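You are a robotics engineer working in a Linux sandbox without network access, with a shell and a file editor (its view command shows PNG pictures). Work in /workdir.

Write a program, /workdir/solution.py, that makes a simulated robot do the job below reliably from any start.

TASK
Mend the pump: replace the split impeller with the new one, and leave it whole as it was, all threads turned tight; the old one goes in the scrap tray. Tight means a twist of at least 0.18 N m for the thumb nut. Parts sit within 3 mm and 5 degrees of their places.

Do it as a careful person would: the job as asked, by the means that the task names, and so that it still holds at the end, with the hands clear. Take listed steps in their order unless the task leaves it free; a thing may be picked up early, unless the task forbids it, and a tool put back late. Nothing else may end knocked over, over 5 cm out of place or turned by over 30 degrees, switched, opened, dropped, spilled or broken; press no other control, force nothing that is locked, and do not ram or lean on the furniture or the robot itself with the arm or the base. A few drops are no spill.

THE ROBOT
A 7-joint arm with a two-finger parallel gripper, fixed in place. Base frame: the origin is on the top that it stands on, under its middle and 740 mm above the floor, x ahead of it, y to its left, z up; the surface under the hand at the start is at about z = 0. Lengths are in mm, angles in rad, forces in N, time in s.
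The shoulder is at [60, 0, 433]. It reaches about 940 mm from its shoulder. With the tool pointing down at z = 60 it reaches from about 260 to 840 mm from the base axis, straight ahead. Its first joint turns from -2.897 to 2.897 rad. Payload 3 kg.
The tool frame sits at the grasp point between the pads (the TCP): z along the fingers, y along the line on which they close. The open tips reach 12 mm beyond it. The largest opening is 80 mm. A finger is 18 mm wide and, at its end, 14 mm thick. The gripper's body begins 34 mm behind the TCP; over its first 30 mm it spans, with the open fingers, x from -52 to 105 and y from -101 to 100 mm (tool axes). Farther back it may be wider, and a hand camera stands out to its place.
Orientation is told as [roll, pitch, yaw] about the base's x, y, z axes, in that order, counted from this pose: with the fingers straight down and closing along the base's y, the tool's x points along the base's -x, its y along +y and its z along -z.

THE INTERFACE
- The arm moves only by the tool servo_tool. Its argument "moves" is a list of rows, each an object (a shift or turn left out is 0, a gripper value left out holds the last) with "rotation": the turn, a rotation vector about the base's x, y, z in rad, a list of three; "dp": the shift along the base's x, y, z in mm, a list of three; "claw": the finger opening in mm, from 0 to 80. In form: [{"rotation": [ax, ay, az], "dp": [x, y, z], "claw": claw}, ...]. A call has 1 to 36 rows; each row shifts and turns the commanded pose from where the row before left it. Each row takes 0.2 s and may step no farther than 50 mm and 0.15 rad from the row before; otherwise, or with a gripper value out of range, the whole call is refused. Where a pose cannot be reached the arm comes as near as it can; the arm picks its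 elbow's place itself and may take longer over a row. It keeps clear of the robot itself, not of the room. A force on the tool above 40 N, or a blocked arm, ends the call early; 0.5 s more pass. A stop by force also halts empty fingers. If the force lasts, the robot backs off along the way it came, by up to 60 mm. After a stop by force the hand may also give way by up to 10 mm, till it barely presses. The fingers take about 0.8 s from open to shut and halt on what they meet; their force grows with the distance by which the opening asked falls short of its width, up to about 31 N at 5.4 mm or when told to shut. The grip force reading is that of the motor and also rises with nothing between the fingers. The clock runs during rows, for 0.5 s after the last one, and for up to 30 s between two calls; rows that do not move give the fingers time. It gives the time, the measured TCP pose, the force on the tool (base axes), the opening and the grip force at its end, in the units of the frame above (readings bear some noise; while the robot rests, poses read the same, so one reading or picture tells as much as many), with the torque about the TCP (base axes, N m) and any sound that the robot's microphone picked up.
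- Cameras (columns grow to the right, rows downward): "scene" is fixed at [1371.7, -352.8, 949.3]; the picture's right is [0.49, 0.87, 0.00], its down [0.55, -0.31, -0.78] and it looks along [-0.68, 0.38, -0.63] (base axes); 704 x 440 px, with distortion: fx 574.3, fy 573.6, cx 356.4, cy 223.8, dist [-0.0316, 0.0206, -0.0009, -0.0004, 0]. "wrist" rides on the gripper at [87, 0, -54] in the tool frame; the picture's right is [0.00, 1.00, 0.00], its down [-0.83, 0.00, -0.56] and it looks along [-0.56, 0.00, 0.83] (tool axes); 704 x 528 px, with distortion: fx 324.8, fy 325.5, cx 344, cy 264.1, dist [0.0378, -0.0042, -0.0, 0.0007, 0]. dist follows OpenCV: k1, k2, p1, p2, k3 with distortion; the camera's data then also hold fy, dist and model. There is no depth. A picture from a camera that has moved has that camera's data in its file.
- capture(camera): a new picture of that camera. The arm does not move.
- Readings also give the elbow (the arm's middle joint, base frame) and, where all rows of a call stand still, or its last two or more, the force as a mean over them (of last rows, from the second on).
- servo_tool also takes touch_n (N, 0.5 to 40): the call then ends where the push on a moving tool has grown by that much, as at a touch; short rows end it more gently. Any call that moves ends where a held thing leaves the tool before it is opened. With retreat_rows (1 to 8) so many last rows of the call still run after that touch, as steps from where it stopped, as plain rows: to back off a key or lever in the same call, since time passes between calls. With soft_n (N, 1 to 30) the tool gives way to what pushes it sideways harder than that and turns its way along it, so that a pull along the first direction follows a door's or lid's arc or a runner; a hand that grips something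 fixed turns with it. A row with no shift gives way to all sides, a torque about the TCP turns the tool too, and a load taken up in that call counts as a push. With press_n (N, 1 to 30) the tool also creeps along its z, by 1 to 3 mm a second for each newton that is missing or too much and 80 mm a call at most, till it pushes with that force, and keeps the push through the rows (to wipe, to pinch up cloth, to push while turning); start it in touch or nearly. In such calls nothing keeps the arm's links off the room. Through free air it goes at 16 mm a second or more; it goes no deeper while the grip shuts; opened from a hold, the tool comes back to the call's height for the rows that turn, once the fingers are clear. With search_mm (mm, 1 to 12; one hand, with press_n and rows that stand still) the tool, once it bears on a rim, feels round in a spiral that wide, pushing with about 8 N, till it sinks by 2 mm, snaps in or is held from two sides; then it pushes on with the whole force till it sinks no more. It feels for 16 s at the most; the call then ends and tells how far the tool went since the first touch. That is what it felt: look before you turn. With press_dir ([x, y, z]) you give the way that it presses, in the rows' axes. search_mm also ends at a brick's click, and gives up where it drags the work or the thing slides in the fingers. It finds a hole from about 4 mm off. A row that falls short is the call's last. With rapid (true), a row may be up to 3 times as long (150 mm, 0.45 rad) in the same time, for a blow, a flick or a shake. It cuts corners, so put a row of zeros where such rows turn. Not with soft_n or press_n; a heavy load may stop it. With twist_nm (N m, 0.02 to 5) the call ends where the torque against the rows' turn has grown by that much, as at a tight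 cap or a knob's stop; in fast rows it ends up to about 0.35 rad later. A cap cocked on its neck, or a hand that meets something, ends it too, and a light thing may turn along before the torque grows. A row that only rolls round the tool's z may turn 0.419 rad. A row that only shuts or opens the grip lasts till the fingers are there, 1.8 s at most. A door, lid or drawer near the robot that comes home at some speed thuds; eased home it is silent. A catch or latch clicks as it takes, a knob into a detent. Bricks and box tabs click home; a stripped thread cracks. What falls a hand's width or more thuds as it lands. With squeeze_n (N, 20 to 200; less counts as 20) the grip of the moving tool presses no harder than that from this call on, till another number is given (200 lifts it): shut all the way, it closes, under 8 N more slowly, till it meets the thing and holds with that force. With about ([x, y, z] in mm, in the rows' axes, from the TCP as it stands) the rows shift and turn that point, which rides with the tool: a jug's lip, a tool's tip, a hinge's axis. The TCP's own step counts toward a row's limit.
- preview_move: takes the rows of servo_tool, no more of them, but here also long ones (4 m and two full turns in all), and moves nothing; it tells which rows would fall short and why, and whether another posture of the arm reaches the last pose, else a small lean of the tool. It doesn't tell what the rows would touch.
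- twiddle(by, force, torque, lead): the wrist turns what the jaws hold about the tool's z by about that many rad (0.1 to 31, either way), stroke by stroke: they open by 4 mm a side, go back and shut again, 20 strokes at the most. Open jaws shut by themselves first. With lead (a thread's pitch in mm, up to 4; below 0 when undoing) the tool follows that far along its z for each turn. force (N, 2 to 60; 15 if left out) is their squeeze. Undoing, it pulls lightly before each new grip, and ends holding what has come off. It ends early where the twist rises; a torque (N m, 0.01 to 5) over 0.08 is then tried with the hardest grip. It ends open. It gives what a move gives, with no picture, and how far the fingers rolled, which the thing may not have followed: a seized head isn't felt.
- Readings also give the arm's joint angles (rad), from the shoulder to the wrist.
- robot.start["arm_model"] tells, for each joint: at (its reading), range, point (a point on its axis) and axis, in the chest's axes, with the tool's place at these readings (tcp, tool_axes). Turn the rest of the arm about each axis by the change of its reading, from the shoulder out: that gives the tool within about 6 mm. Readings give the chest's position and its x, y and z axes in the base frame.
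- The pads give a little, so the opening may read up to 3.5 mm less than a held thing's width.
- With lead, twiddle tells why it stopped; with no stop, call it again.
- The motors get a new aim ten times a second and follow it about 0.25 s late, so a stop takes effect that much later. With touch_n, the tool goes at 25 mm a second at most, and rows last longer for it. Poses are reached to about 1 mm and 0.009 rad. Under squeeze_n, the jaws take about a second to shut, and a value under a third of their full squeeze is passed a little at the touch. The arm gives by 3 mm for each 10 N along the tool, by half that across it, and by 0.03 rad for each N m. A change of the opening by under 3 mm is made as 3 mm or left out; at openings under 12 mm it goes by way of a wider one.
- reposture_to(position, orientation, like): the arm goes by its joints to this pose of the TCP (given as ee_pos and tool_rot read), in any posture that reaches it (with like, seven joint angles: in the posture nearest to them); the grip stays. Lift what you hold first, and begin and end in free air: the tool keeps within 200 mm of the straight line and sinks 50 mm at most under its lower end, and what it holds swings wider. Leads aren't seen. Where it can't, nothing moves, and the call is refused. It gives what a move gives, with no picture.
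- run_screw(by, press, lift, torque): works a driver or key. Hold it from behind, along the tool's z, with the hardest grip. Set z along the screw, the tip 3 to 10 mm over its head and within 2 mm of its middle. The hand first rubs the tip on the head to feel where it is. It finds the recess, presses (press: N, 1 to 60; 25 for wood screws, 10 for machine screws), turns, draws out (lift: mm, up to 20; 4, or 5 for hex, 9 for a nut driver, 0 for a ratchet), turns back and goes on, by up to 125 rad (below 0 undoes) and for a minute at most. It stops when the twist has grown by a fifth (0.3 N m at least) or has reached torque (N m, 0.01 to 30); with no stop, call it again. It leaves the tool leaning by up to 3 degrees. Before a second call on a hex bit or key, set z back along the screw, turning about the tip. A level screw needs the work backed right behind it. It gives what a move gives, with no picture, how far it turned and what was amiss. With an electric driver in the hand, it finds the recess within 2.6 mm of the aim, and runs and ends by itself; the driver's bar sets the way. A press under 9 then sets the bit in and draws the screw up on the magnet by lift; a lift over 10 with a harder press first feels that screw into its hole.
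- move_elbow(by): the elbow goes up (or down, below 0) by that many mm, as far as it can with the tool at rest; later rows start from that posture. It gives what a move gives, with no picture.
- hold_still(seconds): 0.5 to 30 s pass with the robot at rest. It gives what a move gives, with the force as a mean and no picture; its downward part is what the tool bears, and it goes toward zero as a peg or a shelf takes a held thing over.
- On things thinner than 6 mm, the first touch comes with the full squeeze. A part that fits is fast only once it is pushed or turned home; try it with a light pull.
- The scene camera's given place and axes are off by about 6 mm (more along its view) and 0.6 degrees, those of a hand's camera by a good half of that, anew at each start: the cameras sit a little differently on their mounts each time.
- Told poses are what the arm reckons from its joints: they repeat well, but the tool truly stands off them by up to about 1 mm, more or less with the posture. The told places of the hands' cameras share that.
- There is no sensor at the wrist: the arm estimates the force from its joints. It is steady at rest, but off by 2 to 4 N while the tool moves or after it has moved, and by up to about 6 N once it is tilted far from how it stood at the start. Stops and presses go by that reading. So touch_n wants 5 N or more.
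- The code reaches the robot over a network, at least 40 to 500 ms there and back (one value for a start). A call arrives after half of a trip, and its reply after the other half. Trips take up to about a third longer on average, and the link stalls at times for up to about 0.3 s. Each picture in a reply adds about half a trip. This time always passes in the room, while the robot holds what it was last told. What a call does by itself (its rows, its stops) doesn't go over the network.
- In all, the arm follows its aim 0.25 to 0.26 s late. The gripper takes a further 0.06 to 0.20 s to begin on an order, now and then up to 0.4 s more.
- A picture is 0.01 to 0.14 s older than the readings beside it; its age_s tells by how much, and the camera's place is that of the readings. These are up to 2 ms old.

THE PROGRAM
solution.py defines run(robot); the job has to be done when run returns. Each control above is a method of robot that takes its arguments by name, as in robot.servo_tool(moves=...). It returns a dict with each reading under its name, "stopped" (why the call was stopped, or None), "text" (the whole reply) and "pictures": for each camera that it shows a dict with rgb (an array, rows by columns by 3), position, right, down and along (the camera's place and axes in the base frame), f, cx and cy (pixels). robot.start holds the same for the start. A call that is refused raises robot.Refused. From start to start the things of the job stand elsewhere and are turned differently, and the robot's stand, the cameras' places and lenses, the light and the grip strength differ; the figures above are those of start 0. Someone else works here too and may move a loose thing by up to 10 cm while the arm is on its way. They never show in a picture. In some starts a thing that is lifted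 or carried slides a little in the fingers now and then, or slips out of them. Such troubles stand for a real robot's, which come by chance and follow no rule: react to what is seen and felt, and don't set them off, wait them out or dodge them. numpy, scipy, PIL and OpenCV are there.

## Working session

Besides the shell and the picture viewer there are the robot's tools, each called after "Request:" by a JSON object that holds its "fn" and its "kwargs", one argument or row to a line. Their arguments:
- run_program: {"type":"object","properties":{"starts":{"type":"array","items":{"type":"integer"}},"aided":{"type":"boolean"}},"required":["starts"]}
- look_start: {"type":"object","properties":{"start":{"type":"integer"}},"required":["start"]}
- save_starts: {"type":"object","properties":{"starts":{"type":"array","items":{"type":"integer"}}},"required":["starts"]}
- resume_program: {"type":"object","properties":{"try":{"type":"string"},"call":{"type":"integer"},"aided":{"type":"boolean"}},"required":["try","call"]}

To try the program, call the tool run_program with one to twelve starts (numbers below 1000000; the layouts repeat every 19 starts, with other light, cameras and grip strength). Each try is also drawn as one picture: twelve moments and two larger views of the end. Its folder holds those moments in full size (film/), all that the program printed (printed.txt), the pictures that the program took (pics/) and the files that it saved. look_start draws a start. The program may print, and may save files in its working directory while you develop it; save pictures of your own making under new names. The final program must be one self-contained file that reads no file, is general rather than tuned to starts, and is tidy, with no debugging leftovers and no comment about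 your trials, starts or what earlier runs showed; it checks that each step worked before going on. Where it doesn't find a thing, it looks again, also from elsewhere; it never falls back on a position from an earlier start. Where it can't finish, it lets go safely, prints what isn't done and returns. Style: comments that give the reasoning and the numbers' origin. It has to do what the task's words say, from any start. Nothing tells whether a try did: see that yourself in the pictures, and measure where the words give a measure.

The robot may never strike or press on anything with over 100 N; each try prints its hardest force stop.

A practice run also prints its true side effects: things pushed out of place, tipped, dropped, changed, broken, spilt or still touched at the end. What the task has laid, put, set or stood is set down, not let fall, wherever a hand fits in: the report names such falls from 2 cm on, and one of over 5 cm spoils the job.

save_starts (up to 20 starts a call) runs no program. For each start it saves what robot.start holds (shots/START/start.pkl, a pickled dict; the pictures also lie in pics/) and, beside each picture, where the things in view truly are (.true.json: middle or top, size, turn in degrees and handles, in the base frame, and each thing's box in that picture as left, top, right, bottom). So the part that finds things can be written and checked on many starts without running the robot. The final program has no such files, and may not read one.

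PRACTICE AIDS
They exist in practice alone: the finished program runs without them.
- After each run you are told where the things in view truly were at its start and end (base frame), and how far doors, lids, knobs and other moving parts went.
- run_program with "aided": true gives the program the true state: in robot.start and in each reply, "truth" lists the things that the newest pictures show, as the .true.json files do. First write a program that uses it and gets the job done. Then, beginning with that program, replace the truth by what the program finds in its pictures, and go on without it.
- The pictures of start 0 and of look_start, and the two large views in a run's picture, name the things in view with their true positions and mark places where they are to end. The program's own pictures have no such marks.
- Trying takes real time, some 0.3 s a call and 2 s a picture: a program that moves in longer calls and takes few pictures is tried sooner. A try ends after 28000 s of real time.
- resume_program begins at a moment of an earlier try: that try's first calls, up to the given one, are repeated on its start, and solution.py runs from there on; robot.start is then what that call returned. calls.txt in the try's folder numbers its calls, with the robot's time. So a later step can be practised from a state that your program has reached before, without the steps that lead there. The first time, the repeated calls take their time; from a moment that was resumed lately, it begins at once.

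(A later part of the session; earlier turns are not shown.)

Request:
{"fn": "run_program", "kwargs": {
  "starts": [7,8,13,14,15,16,17,18,23,25,38,39],
  "aided": true
}}

```text
start 7: the program ran to its end; ended at 721 s after 357 calls; force stops 0; side effects: none; picture: runs/024_start7/film.png
truly, at the start (base frame, mm): new impeller middle [636.0, 106.0, 11.0], turned 77.0 degrees; pump chamber middle [507.0, 245.0, 83.0], turned 0.0 degrees; inlet cover middle [500.0, 245.0, 106.0], turned 0.0 degrees; thumb nut middle [528.0, 273.0, 118.0], turned 0.0 degrees; thumb nut middle [472.0, 217.0, 118.0], turned 0.0 degrees; split impeller middle [500.0, 245.0, 84.0], turned 0.0 degrees; scrap tray top [798.0, 188.0, 4.0], turned 29.0 degrees; purple cotton reel middle [680.0, -5.0, 28.0], turned -1.0 degrees; green cotton reel middle [320.0, -85.0, 28.0], turned -3.0 degrees; scrap tray middle [798.0, 188.0, 15.0], turned 29.0 degrees; pump leaflet middle [458.0, 515.0, 133.0], turned 5.0 degrees
truly, at the end (base frame, mm): new impeller middle [500.0, 245.0, 84.0], turned 60.0 degrees; pump chamber middle [507.0, 245.0, 83.0], turned 0.0 degrees; inlet cover middle [500.0, 244.0, 106.0], turned 0.0 degrees; thumb nut middle [528.0, 273.0, 118.0], turned -108.0 degrees; thumb nut middle [472.0, 217.0, 118.0], turned -174.0 degrees; split impeller middle [794.0, 187.0, 15.0], turned -19.0 degrees; scrap tray top [798.0, 188.0, 4.0], turned 29.0 degrees; pump leaflet middle [458.0, 515.0, 133.0], turned 5.0 degrees; purple cotton reel middle [680.0, -5.0, 28.0], turned -1.0 degrees; scrap tray middle [798.0, 188.0, 15.0], turned 29.0 degrees
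The pump is mended.

start 8: the program ran to its end; ended at 830 s after 370 calls; force stops 0; side effects: none; picture: runs/024_start8/film.png
truly, at the start (base frame, mm): new impeller middle [482.0, 300.0, 11.0], turned 132.0 degrees; pump chamber middle [507.0, 195.0, 83.0], turned 0.0 degrees; inlet cover middle [500.0, 195.0, 106.0], turned 0.0 degrees; thumb nut middle [528.0, 223.0, 118.0], turned 0.0 degrees; thumb nut middle [472.0, 167.0, 118.0], turned 0.0 degrees; scrap tray top [683.0, 250.0, 4.0], turned -99.0 degrees; pump leaflet middle [429.0, 446.0, 133.0], turned 2.0 degrees
truly, at the end (base frame, mm): new impeller middle [500.0, 195.0, 84.0], turned 120.0 degrees; pump chamber middle [506.0, 195.0, 83.0], turned 0.0 degrees; inlet cover middle [500.0, 195.0, 106.0], turned 0.0 degrees; thumb nut middle [528.0, 223.0, 118.0], turned -121.0 degrees; thumb nut middle [472.0, 167.0, 118.0], turned -179.0 degrees; split impeller middle [682.0, 250.0, 15.0], turned 1.0 degrees; scrap tray top [683.0, 250.0, 4.0], turned -99.0 degrees; pump leaflet middle [429.0, 446.0, 133.0], turned 2.0 degrees; scrap tray middle [683.0, 250.0, 15.0], turned -99.0 degrees; purple cotton reel middle [680.0, -55.0, 28.0], turned -1.0 degrees
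The pump is mended.

start 13: the program ran to its end; ended at 712 s after 383 calls; force stops 0; side effects: none; picture: runs/024_start13/film.png
truly, at the start (base frame, mm): new impeller middle [444.0, 456.0, 11.0], turned 76.0 degrees; pump chamber middle [362.0, 355.0, 83.0], turned 45.0 degrees; inlet cover middle [357.0, 350.0, 106.0], turned 45.0 degrees; thumb nut middle [357.0, 390.0, 118.0], turned 45.0 degrees; thumb nut middle [357.0, 310.0, 118.0], turned 45.0 degrees; scrap tray top [491.0, 569.0, 4.0], turned 45.0 degrees; green cotton reel middle [463.0, -11.0, 28.0], turned 42.0 degrees; purple cotton reel middle [661.0, 301.0, 28.0], turned 44.0 degrees
truly, at the end (base frame, mm): new impeller middle [357.0, 350.0, 84.0], turned 104.0 degrees; pump chamber middle [363.0, 355.0, 83.0], turned 45.0 degrees; inlet cover middle [358.0, 350.0, 106.0], turned 45.0 degrees; thumb nut middle [357.0, 390.0, 118.0], turned -107.0 degrees; thumb nut middle [357.0, 310.0, 118.0], turned -66.0 degrees; split impeller middle [491.0, 567.0, 15.0], turned 40.0 degrees; scrap tray top [491.0, 569.0, 4.0], turned 45.0 degrees; pump leaflet middle [186.0, 610.0, 133.0], turned 48.0 degrees; scrap tray middle [491.0, 569.0, 15.0], turned 45.0 degrees; purple cotton reel middle [661.0, 301.0, 28.0], turned 44.0 degrees
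The pump is mended.

start 14: the program ran to its end; ended at 851 s after 401 calls; force stops 0; side effects: none; picture: runs/024_start14/film.png
truly, at the start (base frame, mm): new impeller middle [621.0, 107.0, 11.0], turned -60.0 degrees; pump chamber middle [507.0, 145.0, 83.0], turned 0.0 degrees; inlet cover middle [500.0, 145.0, 106.0], turned 0.0 degrees; thumb nut middle [528.0, 173.0, 118.0], turned 0.0 degrees; thumb nut middle [472.0, 117.0, 118.0], turned 0.0 degrees; scrap tray top [683.0, -16.0, 4.0], turned -178.0 degrees; pump leaflet middle [566.0, 320.0, 133.0], turned -1.0 degrees
truly, at the end (base frame, mm): new impeller middle [500.0, 145.0, 84.0], turned 0.0 degrees; pump chamber middle [508.0, 145.0, 83.0], turned 0.0 degrees; inlet cover middle [500.0, 144.0, 106.0], turned 0.0 degrees; thumb nut middle [528.0, 173.0, 118.0], turned -94.0 degrees; thumb nut middle [472.0, 117.0, 118.0], turned -148.0 degrees; split impeller middle [684.0, -16.0, 15.0], turned 20.0 degrees; scrap tray top [683.0, -16.0, 4.0], turned -178.0 degrees; pump leaflet middle [566.0, 320.0, 133.0], turned -1.0 degrees; scrap tray middle [683.0, -16.0, 15.0], turned -178.0 degrees; purple cotton reel middle [680.0, -105.0, 28.0], turned -1.0 degrees
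! reach the fingers did not get round the pump chamber
The pump is mended.

start 15: the program ran to its end; ended at 678 s after 336 calls; force stops 0; side effects: none; picture: runs/024_start15/film.png
truly, at the start (base frame, mm): new impeller middle [493.0, 155.0, 11.0], turned 120.0 degrees; pump chamber middle [357.0, 145.0, 83.0], turned 0.0 degrees; inlet cover middle [350.0, 145.0, 106.0], turned 0.0 degrees; thumb nut middle [378.0, 173.0, 118.0], turned 0.0 degrees; thumb nut middle [322.0, 117.0, 118.0], turned 0.0 degrees; scrap tray top [489.0, 12.0, 4.0], turned 147.0 degrees; purple cotton reel middle [530.0, -105.0, 28.0], turned -1.0 degrees; scrap tray middle [489.0, 12.0, 15.0], turned 147.0 degrees
truly, at the end (base frame, mm): pump chamber middle [357.0, 146.0, 83.0], turned 0.0 degrees; inlet cover middle [351.0, 146.0, 107.0], turned 0.0 degrees; thumb nut middle [378.0, 173.0, 118.0], turned 162.0 degrees; thumb nut middle [381.0, -85.0, 16.0], turned 1.0 degrees; split impeller middle [492.0, 13.0, 15.0], turned -61.0 degrees; scrap tray top [489.0, 12.0, 4.0], turned 147.0 degrees; purple cotton reel middle [530.0, -105.0, 28.0], turned -1.0 degrees; scrap tray middle [489.0, 12.0, 15.0], turned 147.0 degrees; green cotton reel middle [170.0, -185.0, 28.0], turned -3.0 degrees
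! carry the arm did not get where it was sent (out of reach)
! carry the arm did not get where it was sent (out of reach)
! carry the arm did not get where it was sent (out of reach)
! carry the arm did not get where it was sent (out of reach)
! offer the arm did not get where it was sent (out of reach)
! offer the arm did not get where it was sent (out of reach)
! offer the arm did not get where it was sent (out of reach)
! offer the arm did not get where it was sent (out of reach)
! offer the arm did not get where it was sent (out of reach)
! offer the arm did not get where it was sent (out of reach)
! offer the arm did not get where it was sent (out of reach)
! offer the arm did not get where it was sent (out of reach)
Stopped, because the arm did not get where it was sent (out of reach). Not done: fit the thumb nut; see that the pump is whole

start 16: the program ran to its end; ended at 713 s after 355 calls; force stops 0; side effects: none; picture: runs/024_start16/film.png
truly, at the start (base frame, mm): new impeller middle [655.0, 200.0, 11.0], turned -121.0 degrees; pump chamber middle [557.0, 95.0, 83.0], turned 0.0 degrees; inlet cover middle [550.0, 95.0, 106.0], turned 0.0 degrees; thumb nut middle [578.0, 123.0, 118.0], turned 0.0 degrees; thumb nut middle [522.0, 66.0, 118.0], turned 0.0 degrees; scrap tray top [800.0, 155.0, 4.0], turned 0.0 degrees; pump leaflet middle [621.0, 400.0, 133.0], turned -2.0 degrees
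truly, at the end (base frame, mm): new impeller middle [550.0, 95.0, 84.0], turned -120.0 degrees; pump chamber middle [557.0, 95.0, 83.0], turned 0.0 degrees; inlet cover middle [550.0, 95.0, 106.0], turned 0.0 degrees; thumb nut middle [578.0, 123.0, 118.0], turned -99.0 degrees; thumb nut middle [522.0, 66.0, 118.0], turned -164.0 degrees; split impeller middle [801.0, 157.0, 15.0], turned 0.0 degrees; scrap tray top [800.0, 155.0, 4.0], turned 0.0 degrees; pump leaflet middle [621.0, 400.0, 133.0], turned -2.0 degrees; scrap tray middle [800.0, 155.0, 15.0], turned 0.0 degrees; purple cotton reel middle [730.0, -155.0, 28.0], turned -1.0 degrees
The pump is mended.

start 17: the program ran to its end; ended at 806 s after 403 calls; force stops 0; side effects: none; picture: runs/024_start17/film.png
truly, at the start (base frame, mm): new impeller middle [266.0, 586.0, 11.0], turned 76.0 degrees; pump chamber middle [155.0, 457.0, 83.0], turned 90.0 degrees; inlet cover middle [155.0, 450.0, 106.0], turned 90.0 degrees; thumb nut middle [127.0, 478.0, 118.0], turned 90.0 degrees; thumb nut middle [183.0, 422.0, 118.0], turned 90.0 degrees; scrap tray top [95.0, 700.0, 4.0], turned 90.0 degrees; pump leaflet middle [-75.0, 547.0, 133.0], turned 91.0 degrees
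truly, at the end (base frame, mm): new impeller middle [155.0, 450.0, 84.0], turned 90.0 degrees; pump chamber middle [156.0, 457.0, 83.0], turned 90.0 degrees; inlet cover middle [156.0, 450.0, 106.0], turned 90.0 degrees; thumb nut middle [127.0, 478.0, 118.0], turned -83.0 degrees; thumb nut middle [183.0, 422.0, 118.0], turned -44.0 degrees; split impeller middle [94.0, 698.0, 15.0], turned 100.0 degrees; scrap tray top [95.0, 700.0, 4.0], turned 90.0 degrees; pump leaflet middle [-75.0, 547.0, 133.0], turned 91.0 degrees; scrap tray middle [95.0, 700.0, 15.0], turned 90.0 degrees; purple cotton reel middle [405.0, 630.0, 28.0], turned 89.0 degrees
! stroke the thumb nut is not between the fingers
! carry the arm did not get where it was sent (stopped in row 10: the held thing le
The pump is mended.

start 18: the program ran to its end; ended at 708 s after 360 calls; force stops 0; side effects: none; picture: runs/024_start18/film.png
truly, at the start (base frame, mm): new impeller middle [642.0, 43.0, 11.0], turned 16.0 degrees; pump chamber middle [457.0, 145.0, 83.0], turned 0.0 degrees; inlet cover middle [450.0, 145.0, 106.0], turned 0.0 degrees; thumb nut middle [478.0, 173.0, 118.0], turned 0.0 degrees; thumb nut middle [422.0, 117.0, 118.0], turned 0.0 degrees; split impeller middle [450.0, 145.0, 84.0], turned 0.0 degrees; scrap tray top [610.0, 216.0, 4.0], turned -57.0 degrees; scrap tray middle [610.0, 216.0, 15.0], turned -57.0 degrees; purple cotton reel middle [630.0, -105.0, 28.0], turned -1.0 degrees
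truly, at the end (base frame, mm): new impeller middle [450.0, 145.0, 84.0], turned 0.0 degrees; pump chamber middle [457.0, 145.0, 83.0], turned 0.0 degrees; inlet cover middle [451.0, 145.0, 106.0], turned 0.0 degrees; thumb nut middle [478.0, 173.0, 118.0], turned -103.0 degrees; thumb nut middle [422.0, 117.0, 118.0], turned -94.0 degrees; split impeller middle [614.0, 214.0, 15.0], turned 0.0 degrees; scrap tray top [610.0, 216.0, 4.0], turned -57.0 degrees; scrap tray middle [610.0, 216.0, 15.0], turned -57.0 degrees; pump leaflet middle [536.0, 468.0, 133.0], turned 0.0 degrees; purple cotton reel middle [630.0, -105.0, 28.0], turned -1.0 degrees
The pump is mended.

start 23: the program ran to its end; ended at 700 s after 368 calls; force stops 0; side effects: none; picture: runs/024_start23/film.png
truly, at the start (base frame, mm): new impeller middle [255.0, 562.0, 11.0], turned -81.0 degrees; pump chamber middle [185.0, 461.0, 83.0], turned 45.0 degrees; inlet cover middle [180.0, 456.0, 106.0], turned 45.0 degrees; thumb nut middle [180.0, 496.0, 118.0], turned 45.0 degrees; thumb nut middle [180.0, 416.0, 118.0], turned 45.0 degrees; split impeller middle [180.0, 456.0, 84.0], turned 45.0 degrees; scrap tray top [373.0, 506.0, 4.0], turned 91.0 degrees; pump leaflet middle [75.0, 655.0, 133.0], turned 60.0 degrees; scrap tray middle [373.0, 506.0, 15.0], turned 91.0 degrees
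truly, at the end (base frame, mm): new impeller middle [180.0, 456.0, 84.0], turned -75.0 degrees; pump chamber middle [184.0, 461.0, 83.0], turned 45.0 degrees; inlet cover middle [180.0, 457.0, 106.0], turned 45.0 degrees; thumb nut middle [180.0, 496.0, 118.0], turned -127.0 degrees; thumb nut middle [180.0, 416.0, 118.0], turned 22.0 degrees; split impeller middle [373.0, 508.0, 15.0], turned 19.0 degrees; scrap tray top [373.0, 506.0, 4.0], turned 91.0 degrees; pump leaflet middle [75.0, 655.0, 133.0], turned 60.0 degrees; scrap tray middle [373.0, 506.0, 15.0], turned 91.0 degrees; purple cotton reel middle [484.0, 407.0, 28.0], turned 44.0 degrees
The pump is mended.

start 25: the program ran to its end; ended at 867 s after 417 calls; force stops 0; side effects: none; picture: runs/024_start25/film.png
truly, at the start (base frame, mm): new impeller middle [787.0, 40.0, 11.0], turned 151.0 degrees; pump chamber middle [557.0, 145.0, 83.0], turned 0.0 degrees; inlet cover middle [550.0, 145.0, 106.0], turned 0.0 degrees; thumb nut middle [578.0, 173.0, 118.0], turned 0.0 degrees; thumb nut middle [522.0, 116.0, 118.0], turned 0.0 degrees; split impeller middle [550.0, 145.0, 84.0], turned 0.0 degrees; scrap tray top [719.0, 212.0, 4.0], turned 110.0 degrees
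truly, at the end (base frame, mm): new impeller middle [550.0, 145.0, 84.0], turned -60.0 degrees; pump chamber middle [557.0, 145.0, 83.0], turned 0.0 degrees; inlet cover middle [550.0, 145.0, 106.0], turned 0.0 degrees; thumb nut middle [578.0, 173.0, 118.0], turned -101.0 degrees; thumb nut middle [522.0, 116.0, 118.0], turned -111.0 degrees; split impeller middle [725.0, 209.0, 15.0], turned 0.0 degrees; scrap tray top [719.0, 212.0, 4.0], turned 110.0 degrees; scrap tray middle [719.0, 212.0, 15.0], turned 110.0 degrees; pump leaflet middle [640.0, 438.0, 133.0], turned 5.0 degrees; purple cotton reel middle [730.0, -105.0, 28.0], turned -1.0 degrees
! pick the pump chamber is not between the fingers
! check_home the new impeller is not on its seat
The pump is mended.

start 38: the program ran to its end; ended at 699 s after 342 calls; force stops 0; side effects: none; picture: runs/024_start38/film.png
truly, at the start (base frame, mm): new impeller middle [421.0, 57.0, 11.0], turned 112.0 degrees; pump chamber middle [557.0, 145.0, 83.0], turned 0.0 degrees; inlet cover middle [550.0, 145.0, 106.0], turned 0.0 degrees; thumb nut middle [578.0, 173.0, 118.0], turned 0.0 degrees; thumb nut middle [522.0, 116.0, 118.0], turned 0.0 degrees; scrap tray top [694.0, 194.0, 4.0], turned 112.0 degrees; green cotton reel middle [370.0, -185.0, 28.0], turned -3.0 degrees
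truly, at the end (base frame, mm): new impeller middle [550.0, 145.0, 84.0], turned 120.0 degrees; pump chamber middle [557.0, 145.0, 83.0], turned 0.0 degrees; inlet cover middle [551.0, 145.0, 106.0], turned 0.0 degrees; thumb nut middle [578.0, 173.0, 118.0], turned -92.0 degrees; thumb nut middle [522.0, 116.0, 118.0], turned -39.0 degrees; split impeller middle [693.0, 194.0, 15.0], turned 0.0 degrees; scrap tray top [694.0, 194.0, 4.0], turned 112.0 degrees; scrap tray middle [694.0, 194.0, 15.0], turned 112.0 degrees; pump leaflet middle [636.0, 463.0, 133.0], turned -2.0 degrees; purple cotton reel middle [730.0, -105.0, 28.0], turned -1.0 degrees
The pump is mended.

start 39: the program ran to its end; ended at 956 s after 413 calls; force stops 0; side effects: none; picture: runs/024_start39/film.png
truly, at the start (base frame, mm): new impeller middle [161.0, 731.0, 11.0], turned 164.0 degrees; pump chamber middle [195.0, 593.0, 83.0], turned -90.0 degrees; inlet cover middle [195.0, 600.0, 106.0], turned -90.0 degrees; thumb nut middle [223.0, 572.0, 118.0], turned -90.0 degrees; thumb nut middle [166.0, 628.0, 118.0], turned -90.0 degrees; split impeller middle [195.0, 600.0, 84.0], turned -90.0 degrees; scrap tray top [216.0, 437.0, 4.0], turned 94.0 degrees; scrap tray middle [216.0, 437.0, 15.0], turned 94.0 degrees; purple cotton reel middle [-55.0, 420.0, 28.0], turned -91.0 degrees; pump leaflet middle [432.0, 709.0, 133.0], turned -84.0 degrees
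truly, at the end (base frame, mm): new impeller middle [195.0, 600.0, 84.0], turned 30.0 degrees; pump chamber middle [195.0, 594.0, 83.0], turned -90.0 degrees; inlet cover middle [195.0, 601.0, 106.0], turned -90.0 degrees; thumb nut middle [223.0, 572.0, 118.0], turned -174.0 degrees; thumb nut middle [166.0, 628.0, 118.0], turned -152.0 degrees; split impeller middle [209.0, 432.0, 15.0], turned -118.0 degrees; scrap tray top [216.0, 437.0, 4.0], turned 94.0 degrees; scrap tray middle [216.0, 437.0, 15.0], turned 94.0 degrees; pump leaflet middle [432.0, 709.0, 133.0], turned -84.0 degrees; purple cotton reel middle [-55.0, 420.0, 28.0], turned -91.0 degrees
! stroke the thumb nut is not between the fingers
! set_down the thumb nut is not where it was put
The pump is mended.
```

```bash
cd /workdir; f=runs/024_start15/log.txt; grep -n "TROUBLE" $f | cut -c1-100; n=$(grep -n TROUBLE $f | head -1 | cut -d: -f1); sed -n "$((n-12)),$((n+40))p" $f | sed 's/^ *//' | cut -c1-330
```

```text
160:      !! TROUBLE the arm did not get where it was sent (out of reach)
169:      !! TROUBLE the arm did not get where it was sent (out of reach)
178:      !! TROUBLE the arm did not get where it was sent (out of reach)
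187:      !! TROUBLE the arm did not get where it was sent (out of reach)
625:      !! TROUBLE the arm did not get where it was sent (out of reach)
641:      !! TROUBLE the arm did not get where it was sent (out of reach)
657:      !! TROUBLE the arm did not get where it was sent (out of reach)
673:      !! TROUBLE the arm did not get where it was sent (out of reach)
689:      !! TROUBLE the arm did not get where it was sent (out of reach)
705:      !! TROUBLE the arm did not get where it was sent (out of reach)
721:      !! TROUBLE the arm did not get where it was sent (out of reach)
737:      !! TROUBLE the arm did not get where it was sent (out of reach)
>90  10 [-0.2 -0.9  0.4]  -> [322.1, 117.3, 137.7] [0.0, 0.002, 2.812] w 24.6 F [-1.3, -1.7, 0.5] Mz -0.07 q3 2.007 q7 -3.445
stroke(thumb nut) -> 6.11
>91  11 [ 0.   0.4 -0.1]  -> [322.1, 118.3, 137.4] [0.0, 0.0, -0.405] w 42.6 F [-0.8, -0.7, -0.7] Mz 0.04 q3 2.005 q7 -0.229
>92  10 [ 0.  -0.6  0.7]  -> [321.9, 117.2, 139.2] [0.0, 0.004, 2.82] w 24.9 F [-0.2, -1.2, -1.2] Mz -0.04 q3 2.0 q7 -3.452
stroke(thumb nut) -> 6.62
>93  3 [0. 0. 6.] {'touch_n': 12} -> [321.5, 117.1, 144.3] [-0.002, 0.002, 2.819] w 24.9 F [-1.1, -1.6, -1.3] Mz -0.14 q3 1.965 q7 -3.426
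>94  2 [0. 0. 8.] {'touch_n': 16} -> [321.8, 117.7, 152.5] [0.0, 0.002, 2.819] w 24.9 F [-1.4, -0.9, -1.1] Mz 0.04 q3 1.902 q7 -3.386
park(thumb nut) call 94 t 246.3
choose_goal(.) -> [590. 110.   0.] yaw -140.0 tilt 0.0
carry(thumb nut, [590. 110.   0.] yaw -140.0 tilt 0.0, 70) call 94 t 246.3
>95  36 [267.9  -8.1  45.3]  -> [321.3, 117.5, 243.1] [0.0, 0.002, 2.819] w 24.9 F [-0.7, -0.1, -0.6] Mz -0.14 q3 1.044 q7 -2.991 ## out of reach, approached as far as the arm can: row 5 (row 5: the arm would meet the robot's body; short by 10.0 mm and 0.0 rad)
>96  7 [  0.    0.  -96.7]  -> [322.2, 118.0, 163.1] [0.002, -0.002, 2.819] w 24.9 F [1.1, -0.1, 1.2] Mz -0.02 q3 2.157 q7 -2.78 ## out of reach, approached as far as the arm can: row 5 (row 5: joint 4 at its end (1 is at the shoulder); short by 17.0 mm and 0.0 rad)
!! TROUBLE the arm did not get where it was sent (out of reach)
back_off(thumb nut) call 96 t 252.2
>97  4 [ 0.   0.  16.9] {'touch_n': 20} -> [322.0, 117.8, 180.3] [0.003, -0.002, 2.819] w 24.9 F [-1.0, -1.0, -0.9] Mz -0.01 q3 1.344 q7 -2.909
take_off(thumb nut) call 97 t 253.6
park(thumb nut) call 97 t 253.6
choose_goal(.) -> [590. 110.   0.] yaw -140.0 tilt 0.0
carry(thumb nut, [590. 110.   0.] yaw -140.0 tilt 0.0, 70) call 97 t 253.6
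>98  36 [267.7  -8.2 -39.3]  -> [321.7, 117.4, 262.5] [0.003, -0.002, 2.819] w 24.9 F [0.4, -0.5, -1.8] Mz -0.09 q3 0.857 q7 -2.894 ## out of reach, approached as far as the arm can: row 5 (row 5: the arm would meet the robot's body; short by 17.0 mm and 0.0 rad)
>99  4 [  0.    0.  -39.9]  -> [321.6, 117.6, 222.5] [0.003, -0.002, 2.819] w 24.9 F [-2.0, -0.7, 0.8] Mz 0.04 q3 0.942 q7 -2.896
!! TROUBLE the arm did not get where it was sent (out of reach)
back_off(thumb nut) call 99 t 258.0
>100  1 [0. 0. 1.] {'touch_n': 20} -> [321.8, 117.5, 223.5] [0.003, -0.002, 2.819] w 24.9 F [-2.6, -0.9, -0.6] Mz -0.1 q3 0.939 q7 -2.896
take_off(thumb nut) call 100 t 258.8
park(thumb nut) call 100 t 258.8
choose_goal(.) -> [590. 110.   0.] yaw -140.0 tilt 0.0
carry(thumb nut, [590. 110.   0.] yaw -140.0 tilt 0.0, 70) call 100 t 258.8
>101  36 [ 267.9   -7.9 -103.7]  -> [321.9, 117.6, 266.5] [0.003, -0.002, 2.819] w 24.9 F [-1.2, -1.1, -0.8] Mz 0.02 q3 0.824 q7 -2.876 ## out of reach, approached as far as the arm can: row 3 (row 3: the arm would meet the robot's body; short by 17.0 mm and 0.0 rad)
>102  3 [  0.    0.  -18.6]  -> [322.1, 117.6, 247.5] [0.003, -0.002, 2.819] w 24.9 F [-0.2, 1.1, 0.8] Mz 0.08 q3 0.86 q7 -2.88
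!! TROUBLE the arm did not get where it was sent (out of reach)
back_off(thumb nut) call 102 t 262.0
>103  1 [0. 0. 1.] {'touch_n': 20} -> [322.1, 117.6, 248.5] [0.003, -0.002, 2.819] w 24.9 F [-0.7, 0.5, -0.2] Mz 0.17 q3 0.859 q7 -2.88
take_off(thumb nut) call 103 t 262.8
park(thumb nut) call 103 t 262.8
choose_goal(.) -> [590. 110.   0.] yaw -140.0 tilt 0.0
carry(thumb nut, [590. 110.   0.] yaw -140.0 tilt 0.0, 70) call 103 t 262.8
>104  36 [ 267.6   -8.  -147.4]  -> [322.0, 117.6, 271.6] [0.003, -0.002, 2.819] w 24.9 F [-0.3, -1.8, -1.7] Mz -0.31 q3 0.773 q7 -2.848 ## out of reach, approached as far as the arm can: row 2 (row 2: the arm would meet the robot's body; short by 17.0 mm and 0.0 rad)
>105  2 [0. 0. 0.]  -> [321.9, 117.5, 271.4] [0.003, -0.002, 2.819] w 24.9 F [-0.5, -1.8, -1.6] Mz -0.29 q3 0.773 q7 -2.848
!! TROUBLE the arm did not get where it was sent (out of reach)
back_off(thumb nut) call 105 t 265.4
>106  1 [0. 0. 1.] {'touch_n': 20} -> [321.9, 117.7, 272.5] [0.003, -0.002, 2.819] w 24.9 F [-0.7, -1.6, -1.3] Mz -0.28 q3 0.771 q7 -2.848
take_off(thumb nut) call 106 t 266.2
park(thumb nut) call 106 t 266.2
choose_goal(.) -> [590. 110.   0.] yaw -140.0 tilt 0.0
carry(thumb nut, [590. 110.   0.] yaw -140.0 tilt 0.0, 70) call 106 t 266.2
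>107  36 [ 267.8   -8.1 -171.4]  -> [589.8, 109.4, 100.9] [-0.002, 0.005, 2.73] w 24.9 F [-1.3, -1.6, 0.3] Mz 0.04 q3 0.267 q7 -2.201
>108  1 [0. 0. 0.]  -> [589.8, 109.4, 101.1] [-0.002, 0.003, 2.73] w 24.9 F [-1.3, -1.6, 0.3] Mz 0.07 q3 0.267 q7 -2.203
LOOK 15 (call 109) T: thumb nut [590.0, 109.0] z [71.0, 103.0] yaw -137.0 tilt 0
~fit 0.73 moved [-1.4  0.1  0.8] [0.2 0.5 0. ]
match(thumb nut) -> [588.7 110.   70.8] yaw -139.9 tilt 0.6
~fit 0.72 moved [-0.1  0.   0. ] [0. 0. 0.]
IN HAND [-1.2 -0.  30.3] change [-1.2  0.5 -0.8] [-0. -0. -0.]
```

```bash
cd /workdir && cat > dev/tr.sh <<'EOF'
#!/bin/bash
# tr.sh run occurrence before after
f=/workdir/runs/$1/log.txt; n=$(grep -n "TROUBLE\|TEST DROP" $f | sed -n ${2}p | cut -d: -f1); sed -n "$((n-$3)),$((n+$4))p" $f | sed 's/^ *//; s/ Mz .* q7 [-0-9.]*//' | cut -c1-${W:-190}
EOF
chmod +x dev/tr.sh; dev/tr.sh 024_start14 1 14 22 | grep -v "^>"; echo ======; dev/tr.sh 024_start17 1 10 40;
```

```text
~fit 0.00 moved [-1.2 -0.2 -0. ] [ 0.  -0.  -2.5]
match(pump chamber) -> None
SPOT pump chamber views 1 fallen False -> True [ 503.1 -172.4   -0.2] yaw -38.2 tilt 0.0 cpu 0.7 | T [508.0, -176.0, 13.0] yaw -38.0 tilt 0
preview every row is in reach
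choose_grasp(pump chamber) -> [ 0.   0.  24.9] yaw 5.0 tilt 155.0 w 52
LOOK 35 (call 185) T: pump chamber [508.0, -176.0] z [0.0, 26.0] yaw -38.0 tilt 0
~fit 0.82 moved [-0.3  0.2  0. ] [-0.  0.  0.]
match(pump chamber) -> [ 502.8 -172.2   -0.1] yaw -38.2 tilt 0.0
!! TROUBLE the fingers did not get round the pump chamber
back_off(pump chamber) call 189 t 423.7
search(pump chamber) call 191 t 428.1
LOOK 36 (call 193) T: pump chamber [508.0, -176.0] z [0.0, 26.0] yaw -38.0 tilt 0
LOOK 37 (call 195) T: pump chamber [508.0, -176.0] z [0.0, 26.0] yaw -38.0 tilt 0
LOOK 38 (call 197) T: pump chamber [508.0, -176.0] z [0.0, 26.0] yaw -38.0 tilt 0
LOOK 39 (call 199) T: pump chamber [508.0, -176.0] z [0.0, 26.0] yaw -38.0 tilt 0
SPOT pump chamber views 4 fallen True -> True [ 503.2 -172.5   -1.2] yaw -38.3 tilt 0.0 cpu 18.9 | T [508.0, -176.0, 13.0] yaw -38.0 tilt 0
~fit 0.90 moved [-0.5  0.1 -0.2] [ 0.  0. -0.]
match(thumb nut) -> [499.4   4.9  -0.2] yaw 20.0 tilt 0.0
~fit 0.79 moved [-0.2  0.1 -0.6] [-0.   0.   0.2]
match(inlet cover) -> [445.6 -81.1  -0.6] yaw -20.0 tilt 0.0
put_on(pump chamber) call 199 t 446.4
pick(pump chamber, ([500.5 144.4  69.8] yaw 0.1 tilt 0.0)) call 199 t 446.4
reach(pump chamber, .) call 199 t 446.4
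preview would fall short: row 14 (row 14: joint 6 at its end (1 is at the shoulder); short by 14.0 mm and 0.
preview would fall short: row 14 (row 14: joint 6 at its end (1 is at the shoulder); short by 97.0 mm and 0.
======
stroke(thumb nut) -> 5.60
>48  11 [ 1.9  1.7 -0.8]  -> [130.0, 480.2, 136.9] [0.0, 0.007, 0.597] w 42.7 F [2.7, 0.5, 0.0]
>49  10 [-2.4 -1.2  0.6]  -> [126.3, 477.9, 137.3] [0.0, -0.01, -2.45] w 24.8 F [0.5, -3.1, 2.2]
stroke(thumb nut) -> 6.11
>50  11 [1.3 1.1 0.1]  -> [127.9, 480.4, 137.8] [-0.003, 0.005, 0.597] w 42.8 F [0.8, 0.4, 1.0]
>51  10 [-0.3 -1.4  0.1]  -> [125.7, 478.1, 137.1] [0.0, -0.007, -2.445] w 24.8 F [-1.8, -1.2, 0.6]
stroke(thumb nut) -> 6.62
>52  3 [0. 0. 6.] {'touch_n': 12} -> [128.3, 479.0, 143.9] [0.002, -0.002, -2.454] w 24.8 F [0.4, -0.3, 1.1]
>53  11 [-0.7  0.  -6.5]  -> [127.6, 479.2, 137.8] [0.003, 0.002, 0.604] w 42.8 F [1.6, -0.3, 0.6]
>54  10 [ 0.  -0.2  0.1]  -> [127.5, 478.7, 137.5] [0.0, 0.0, -2.454] w 0.0 F [2.3, 0.1, 0.2]
!! TROUBLE the thumb nut is not between the fingers
back_off(thumb nut) call 54 t 145.9
>55  1 [0. 0. 0.]  -> [127.5, 478.7, 137.4] [0.0, -0.002, -2.461] w 43.0 F [2.7, -0.6, 0.5]
>56  9 [ 0.   0.  42.6] {'touch_n': 20} -> [127.2, 478.5, 180.7] [0.0, 0.0, -2.461] w 43.0 F [0.6, 1.3, -0.9]
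search(thumb nut) call 56 t 149.8
>57  12 [ 0.4  0.5 -0.7]  -> [128.2, 479.7, 179.6] [-0.005, 0.002, -1.756] w 43.0 F [1.7, 2.1, -0.9]
LOOK 11 (call 58) T: inlet cover [155.0, 450.0] z [96.0, 117.0] yaw 90.0 tilt 0
>59  18 [-0.6 -0.7  0.4]  -> [127.9, 478.5, 179.5] [0.003, -0.002, 3.007] w 43.0 F [1.7, -0.8, -1.6]
LOOK 12 (call 60) T: inlet cover [155.0, 450.0] z [96.0, 117.0] yaw 90.0 tilt 0
>61  18 [-0.3  0.5  0.5]  -> [127.8, 478.0, 180.6] [0.002, 0.0, 1.431] w 43.0 F [3.3, 1.0, -1.0]
LOOK 13 (call 62) T: inlet cover [155.0, 450.0] z [96.0, 117.0] yaw 90.0 tilt 0
>63  18 [-0.2  1.  -0.6]  -> [128.1, 479.0, 180.2] [-0.002, 0.004, -0.121] w 43.0 F [3.2, 0.6, 0.5]
LOOK 14 (call 64) T: inlet cover [155.0, 450.0] z [96.0, 117.0] yaw 90.0 tilt 0
SPOT thumb nut views 4 fallen True -> True [270.4 538.3   9.3] yaw 40.0 tilt 80.0 cpu 3.8 | T [282.0, 549.0, 12.0] yaw 100.0 tilt 79 | T [183.0, 422.0, 118.0] yaw 90.0 tilt 0
~fit 0.83 moved [ 0.1 -0.1  0.1] [0.  0.  0.3]
match(new impeller) -> [266.4 586.7  -0.2] yaw 16.5 tilt 0.0
take_off(thumb nut) call 64 t 166.9
take_off(thumb nut) call 64 t 166.9
unscrew(thumb nut) call 64 t 166.9
swing(thumb nut) -> (-0.82,2.39)
reach(thumb nut, .) call 64 t 166.9
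>65  1 [0. 0. 0.]  -> [128.1, 479.0, 180.2] [-0.002, 0.004, -0.121] w 43.0 F [3.2, 0.4, 0.3]
>66  11 [ 55.8 -56.8  -3.8]  -> [183.8, 422.1, 176.2] [0.0, -0.002, 0.469] w 43.0 F [1.2, 1.0, 1.7]
LOOK 15 (call 67) T: thumb nut [183.0, 422.0] z [102.0, 134.0] yaw 90.0 tilt 0
~fit 0.86 moved [-0.4 -0.4  0.3] [0.  0.1 0.2]
>68  3 [ -0.2  -0.1 -14.4]  -> [183.8, 422.2, 161.3] [0.0, 0.0, 0.469] w 43.0 F [1.7, -0.7, 0.0]
>69  8 [ -0.2  -0.2 -29.5] {'touch_n': 12} -> [183.5, 422.4, 131.6] [0.0, 0.0, 0.478] w 43.0 F [1.7, 0.6, -0.6]
LOOK 16 (call 70) T: thumb nut [183.0, 422.0] z [102.0, 134.0] yaw 90.0 tilt 0
~fit 0.75 moved [-0.3  0.1  0.2] [ 0.   0.1 -0. ]
>71  3 [-0.1 -0.4  0.4]  -> [183.7, 422.3, 131.7] [0.0, 0.0, 0.476] w 43.0 F [1.7, 0.7, -0.6]
>72  10 [-0.3 -0.3  0.8]  -> [184.0, 421.9, 133.0] [0.0, 0.003, -2.609] w 24.8 F [6.7, -0.6, -0.9]
stroke(thumb nut) -> 0.51
>73  11 [-0.6  0.1 -0.5]  -> [182.8, 422.1, 133.1] [0.0, -0.003, 0.461] w 42.7 F [1.8, 1.6, -0.1]
>74  10 [ 0.6 -0.1 -0.1]  -> [183.8, 421.9, 133.4] [-0.004, 0.002, -2.602] w 24.8 F [5.5, 0.4, -1.7]
stroke(thumb nut) -> 1.02
>75  11 [-0.4  0.1 -0.4]  -> [183.1, 421.7, 133.0] [0.007, 0.002, 0.459] w 42.8 F [2.1, -0.7, -1.6]
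>76  10 [0.3 0.3 0.5]  -> [183.9, 421.9, 133.0] [-0.002, -0.002, -2.6] w 24.8 F [2.6, -1.4, 0.7]
stroke(thumb nut) -> 1.53
>77  11 [-0.5  0.1  0.5]  -> [182.5, 422.7, 134.2] [0.002, 0.0, 0.457] w 42.8 F [4.2, 1.1, 1.0]
>78  10 [ 0.9 -0.7 -0.1]  -> [183.6, 421.6, 133.4] [0.0, 0.0, -2.594] w 24.6 F [4.6, 0.3, -0.9]
stroke(thumb nut) -> 2.04
```

```bash
cd /workdir && W=260 dev/tr.sh 024_start17 1 4 0 | head -3; grep -n "^ *>5[234] " runs/024_start17/log.txt | cut -c1-400; sed -n 50,55p runs/024_start17/calls.txt; echo; W=300 dev/tr.sh 024_start39 1 8 0; grep "^ *>.*##" runs/024_start39/log.txt | grep -v "force on the tool changed" | cut -c1-400;  dev/tr.sh 024_start39 1 0 22 | grep -v "^>"
```

```text
stroke(thumb nut) -> 6.62
>52  3 [0. 0. 6.] {'touch_n': 12} -> [128.3, 479.0, 143.9] [0.002, -0.002, -2.454] w 24.8 F [0.4, -0.3, 1.1]
>53  11 [-0.7  0.  -6.5]  -> [127.6, 479.2, 137.8] [0.003, 0.002, 0.604] w 42.8 F [1.6, -0.3, 0.6]
80:    >52  3 [0. 0. 6.] {'touch_n': 12} -> [128.3, 479.0, 143.9] [0.002, -0.002, -2.454] w 24.8 F [0.4, -0.3, 1.1] Mz 0.05 q3 0.536 q7 -1.934
81:      >53  11 [-0.7  0.  -6.5]  -> [127.6, 479.2, 137.8] [0.003, 0.002, 0.604] w 42.8 F [1.6, -0.3, 0.6] Mz 0.1 q3 -0.051 q7 0.764
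82:      >54  10 [ 0.  -0.2  0.1]  -> [127.5, 478.7, 137.5] [0.0, 0.0, -2.454] w 0.0 F [2.3, 0.1, 0.2] Mz -0.02 q3 0.525 q7 -1.908
50 135.1 s servo_tool
51 138.2 s servo_tool
52 139.4 s servo_tool
53 142.8 s servo_tool
54 145.9 s servo_tool
55 147.3 s servo_tool

stroke(thumb nut) -> 6.62
>52  3 [0. 0. 6.] {'touch_n': 12} -> [222.3, 573.1, 144.7] [-0.002, 0.0, -2.59] w 24.7 F [0.3, 0.6, -0.3]
>53  11 [ 0.4 -0.7 -6.7]  -> [223.6, 571.4, 138.2] [0.0, -0.005, 0.468] w 42.7 F [-0.9, 1.6, 0.8]
>54  10 [-0.9  1.   0.3]  -> [221.7, 570.5, 138.4] [0.004, 0.004, -2.604] w 25.0 F [-1.1, -6.3, -0.1]
stroke(thumb nut) -> 7.13
>55  3 [0. 0. 6.] {'touch_n': 12} -> [222.3, 572.8, 145.1] [0.002, 0.005, -2.597] w 25.0 F [-0.3, 0.7, -0.2]
>56  11 [ 0.4 -0.4 -7.1]  -> [223.0, 572.6, 138.3] [-0.002, 0.003, 0.466] w 43.0 F [-0.5, 0.5, -0.4] ## heard: thud
>57  10 [-0.3 -0.2  0.2]  -> [223.2, 572.2, 138.6] [0.003, -0.003, -2.587] w 0.0 F [0.5, 0.2, -0.2]
!! TROUBLE the thumb nut is not between the fingers
      >56  11 [ 0.4 -0.4 -7.1]  -> [223.0, 572.6, 138.3] [-0.002, 0.003, 0.466] w 43.0 F [-0.5, 0.5, -0.4] Mz 0.13 q3 -0.368 q7 0.536 ## heard: thud
!! TROUBLE the thumb nut is not between the fingers
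back_off(thumb nut) call 57 t 169.1
search(thumb nut) call 59 t 173.3
LOOK 11 (call 61) T: inlet cover [195.0, 600.0] z [96.0, 117.0] yaw -90.0 tilt 0
LOOK 12 (call 63) T: inlet cover [195.0, 600.0] z [96.0, 117.0] yaw -90.0 tilt 0
LOOK 13 (call 65) T: inlet cover [195.0, 600.0] z [96.0, 117.0] yaw -90.0 tilt 0
LOOK 14 (call 67) T: inlet cover [195.0, 600.0] z [96.0, 117.0] yaw -90.0 tilt 0
SPOT thumb nut views 4 fallen True -> True [324.  726.4  30.8] yaw 180.0 tilt 179.3 cpu 3.4 | T [320.0, 727.0, 16.0] yaw 145.0 tilt 180 | T [166.0, 628.0, 118.0] yaw -90.0 tilt 0
~fit 0.80 moved [1.4 1.3 0.1] [0. 0. 0.]
match(new impeller) -> [163.9 734.   -0.9] yaw 42.4 tilt 0.0
~fit 0.56 moved [ 0.5 -0.4  0. ] [ 0.  -0.   0.7]
~fit 0.56 moved [-3.5 -0.4  0. ] [ 0.  -0.   0.7]
~fit 0.54 moved [ 3.5 -0.4  0. ] [ 0.  -0.   0.7]
~fit 0.54 moved [ 0.4 -2.  -0. ] [0.  0.  0.7]
~fit 0.55 moved [0.5 3.6 0. ] [ 0.  -0.   0.7]
match(scrap tray) -> [212.4 434.4  -1.8] yaw 93.2 tilt 0.0
take_off(thumb nut) call 67 t 192.6
```

```bash
cd /workdir && W=250 dev/tr.sh 024_start14 1 9 0; dev/tr.sh 024_start14 1 22 50 | grep -v "^>" | sed -n '1,12p;32,70p'
```

```text
>183  1 [0. 0. 0.]  -> [559.8, -120.3, 67.4] [-0.002, -0.002, 0.084] w 69.1 F [0.4, -0.4, -0.5]
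>184  36 [-56.7 -52.1   2.3]  -> [503.4, -172.1, 69.7] [0.002, 0.44, 2.56] w 69.1 F [0.4, 0.7, 0.8]
LOOK 35 (call 185) T: pump chamber [508.0, -176.0] z [0.0, 26.0] yaw -38.0 tilt 0
~fit 0.82 moved [-0.3  0.2  0. ] [-0.  0.  0.]
match(pump chamber) -> [ 502.8 -172.2   -0.1] yaw -38.2 tilt 0.0
>186  3 [ -0.6  -0.1 -14.9]  -> [502.9, -172.6, 54.3] [0.002, 0.436, 2.569] w 69.1 F [-0.9, -1.0, 0.9]
>187  3 [-0.1  0.4  0.5]  -> [502.5, -171.6, 54.5] [0.002, 0.436, 2.561] w 69.1 F [-0.1, -0.1, 1.2]
>188  3 [ 0.3 -0.6  0.3]  -> [503.1, -172.6, 55.5] [0.002, 0.436, 2.561] w 69.1 F [-0.9, -0.7, 0.9]
>189  8 [ -0.3   0.4 -30.7] {'touch_n': 12} -> [503.8, -172.2, 40.3] [-0.003, 0.427, 2.559] w 69.1 F [-1.1, 0.1, 1.6] ## out of reach, approached as far as the arm can: row 5 (row 5: joint 6 at its end (1 is at the shoulder); short by 4.0 mm and 0.0 
!! TROUBLE the fingers did not get round the pump chamber
choose_grasp(pump chamber) -> [ 0.  0. 22.] yaw -135.0 tilt 180.0 w 52
LOOK 34 (call 181) T: pump chamber [508.0, -176.0] z [0.0, 26.0] yaw -38.0 tilt 0
~fit 0.01 moved [-0.3  0.7 -0. ] [ 0. -0.  1.]
~fit 0.00 moved [-0.5 -0.1 -0. ] [0.  0.  0.8]
~fit 0.01 moved [0.1 0.3 0. ] [-0.  -0.   0.2]
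~fit 0.01 moved [-0.8 -2.  -0. ] [-0.   0.   2.7]
~fit 0.00 moved [-1.2 -0.2 -0. ] [ 0.  -0.  -2.5]
match(pump chamber) -> None
SPOT pump chamber views 1 fallen False -> True [ 503.1 -172.4   -0.2] yaw -38.2 tilt 0.0 cpu 0.7 | T [508.0, -176.0, 13.0] yaw -38.0 tilt 0
preview every row is in reach
choose_grasp(pump chamber) -> [ 0.   0.  24.9] yaw 5.0 tilt 155.0 w 52
LOOK 35 (call 185) T: pump chamber [508.0, -176.0] z [0.0, 26.0] yaw -38.0 tilt 0
preview would fall short: row 13, 14 (row 13: joint 2, 7 at its end (1 is at the shoulder); short by 7.0 mm 
preview every row is in reach
choose_grasp(pump chamber) -> [ 0.   0.  24.5] yaw -175.0 tilt 160.0 w 52
LOOK 40 (call 206) T: pump chamber [508.0, -176.0] z [0.0, 26.0] yaw -38.0 tilt 0
~fit 0.74 moved [ 0.5 -0.2  0.6] [ 0.  -0.   0.4]
match(pump chamber) -> [ 503.7 -172.7   -0.6] yaw -37.9 tilt 0.0
LOOK 41 (call 209) T: pump chamber [508.0, -176.0] z [0.0, 26.0] yaw -38.0 tilt 0
~fit 0.83 moved [-0.4  0.5  0.9] [ 0.  -0.  -0.1]
match(pump chamber) -> [ 503.3 -172.1    0.3] yaw -38.0 tilt 0.0
park(pump chamber) call 214 t 486.9
preview every row is in reach
choose_goal(.) -> [ 560. -120.    0.] yaw 20.0 tilt 0.0
carry(pump chamber, [ 560. -120.    0.] yaw 20.0 tilt 0.0, 70) call 215 t 486.9
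LOOK 42 (call 217) T: pump chamber [567.0, -120.0] z [69.0, 96.0] yaw 15.0 tilt 0
~fit 0.72 moved [ 0.5  0.2 -0.1] [ 0.6  1.  -3. ]
match(pump chamber) -> [ 560.3 -121.1   69.8] yaw 16.6 tilt 1.1
~fit 0.62 moved [ 0.2  0.1 -0.1] [-0.1 -0.   0.2]
IN HAND [ 7.7  0.7 22.9] change [-0.9 -0.   0.5] [0.1 0.  2.9]
```

```bash
cd /workdir && W=330 dev/tr.sh 024_start15 5 14 3; echo ====; W=220 dev/tr.sh 024_start25 1 3 30 | grep -v "^~\|^LOOK"| cut -c1-200 | head -40
```

```text
>294  3 [ 0.  0. 10.] {'touch_n': 16} -> [590.8, 110.5, 39.9] [-0.003, -0.002, -0.349] w 24.6 F [-0.5, -1.8, 0.7]
screw_on(thumb nut) call 294 t 586.9
swing(thumb nut) -> (-0.82,2.39)
offer(thumb nut, [-28.3 -28.3 102. ] yaw 40.5 tilt 0.0) call 294 t 586.9
carry(thumb nut, [321.9 117.3 102. ] yaw 40.8 tilt 0.0, 24.50) call 294 t 586.9
>295  36 [-214.5   13.8  316.3]  -> [376.1, 124.8, 356.5] [0.0, -0.009, 2.15] w 24.6 F [1.9, -1.5, 0.4]
>296  18 [ -54.5   -7.7 -200. ]  -> [322.2, 116.8, 171.6] [-0.005, -0.004, 2.808] w 24.6 F [-0.2, -1.3, 0.2] ## out of reach, approached as far as the arm can: row 16 (row 16: joint 4 at its end (1 is at the shoulder); short by 15.0 mm and 0.0 rad)
LOOK 48 (call 297) T: thumb nut [322.0, 117.0] z [142.0, 174.0] yaw 44.0 tilt 0
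~fit 0.75 moved [-1.1 -0.1  0.3] [0.3 0.9 0. ]
match(thumb nut) -> [321.1 117.5 142.1] yaw 40.9 tilt 1.1
~fit 0.74 moved [-0.1  0.2  0.2] [-0.  0. -0.]
IN HAND [-0.7 -0.3 29.3] change [-0.6  0.3 -0.5] [ 0.  0. -0.]
~fit 0.70 moved [-0.3  0.5  0.2] [-0.1  0.   0.2]
>298  3 [  0.1   0.3 -23.6]  -> [322.0, 116.9, 171.7] [-0.005, -0.005, 2.81] w 24.6 F [-0.2, -1.4, 0.2] ## out of reach, approached as far as the arm can: row 1 (row 1: joint 4 at its end (1 is at the shoulder); short by 24.0 mm and 0.0 rad)
!! TROUBLE the arm did not get where it was sent (out of reach)
back_off(thumb nut) call 298 t 603.3
>299  2 [0.  0.  8.3] {'touch_n': 20} -> [322.0, 117.1, 180.1] [-0.005, -0.005, 2.81] w 24.6 F [-1.2, -1.9, 0.6]
put_on(thumb nut) call 299 t 604.2
====
>128  3 [-0.2  0.4  1.2]  -> [551.2, 144.0, 92.1] [-0.002, -0.002, -2.803] w 68.6 F [-0.8, -0.3, 0.6]
>129  1 [0. 0. 0.]  -> [551.2, 144.0, 92.1] [-0.007, 0.003, -2.806] w 50.6 F [0.0, -1.0, 0.9]
>130  13 [ 0.   0.  50.5] {'touch_n': 16} -> [550.4, 143.5, 114.3] [-0.004, 0.0, -2.808] w 0.0 F [0.5, -0.5, -0.4] ## stopped in row 6: the held thing left the tool; the commanded pose is now the meas
!! TROUBLE the pump chamber is not between the fingers
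back_off(pump chamber) call 130 t 307.3
>131  1 [0. 0. 0.]  -> [550.7, 143.5, 114.1] [-0.004, 0.0, -2.808] w 69.2 F [0.3, -1.1, 0.3]
>132  14 [ 0.   0.  65.9] {'touch_n': 20} -> [550.2, 143.5, 179.8] [-0.004, 0.0, -2.808] w 69.2 F [-0.3, -0.7, -1.3]
search(pump chamber) call 132 t 312.5
>133  7 [ 0.3 -0.2  0.2]  -> [550.3, 143.4, 179.6] [-0.004, 0.0, -2.899] w 69.2 F [0.5, -0.5, -1.7]
>135  18 [ 0.2 -0.1  0.4]  -> [550.4, 143.5, 180.3] [0.005, -0.004, 1.855] w 69.2 F [0.2, -0.7, -0.2]
>137  18 [ 0.1 -0.2 -0.3]  -> [550.6, 143.5, 180.3] [0.0, 0.002, 0.288] w 69.2 F [0.4, 0.2, -1.0]
>139  18 [-0.1 -0.2 -0.3]  -> [550.5, 143.3, 180.7] [0.002, 0.001, -1.269] w 69.2 F [-0.5, -0.5, -0.4]
SPOT pump chamber views 4 fallen True -> True [550.6 144.2  69.5] yaw -0.4 tilt 0.0 cpu 35.0 | T [557.0, 146.0, 83.0] yaw 0.0 tilt 0
match(thumb nut) -> [548.7   6.   -0.2] yaw 20.0 tilt 0.0
match(thumb nut) -> [385.5 146.   -0.3] yaw -140.0 tilt 0.0
match(inlet cover) -> [649.1   4.4  -0.1] yaw -19.8 tilt 0.0
match(scrap tray) -> [723.7 210.2  -1. ] yaw 109.4 tilt 0.0
take_off(pump chamber) call 140 t 328.7
pick(pump chamber, ()) call 140 t 328.7
reach(pump chamber, .) call 140 t 328.7
choose_grasp(pump chamber) -> [ 0.  0. 22.] yaw -135.0 tilt 180.0 w 52
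>141  1 [0. 0. 0.]  -> [550.4, 143.3, 180.7] [0.002, 0.001, -1.269] w 69.2 F [-0.4, -0.6, -0.4]
>142  23 [  0.2   0.9 -44.2]  -> [550.7, 145.1, 135.9] [-0.005, 0.004, 0.775] w 69.2 F [0.1, -0.1, 1.3]
>144  3 [ -0.8  -1.5 -13.7]  -> [550.0, 143.8, 121.9] [-0.002, -0.005, 0.784] w 69.2 F [-0.8, -0.4, 0.2]
```

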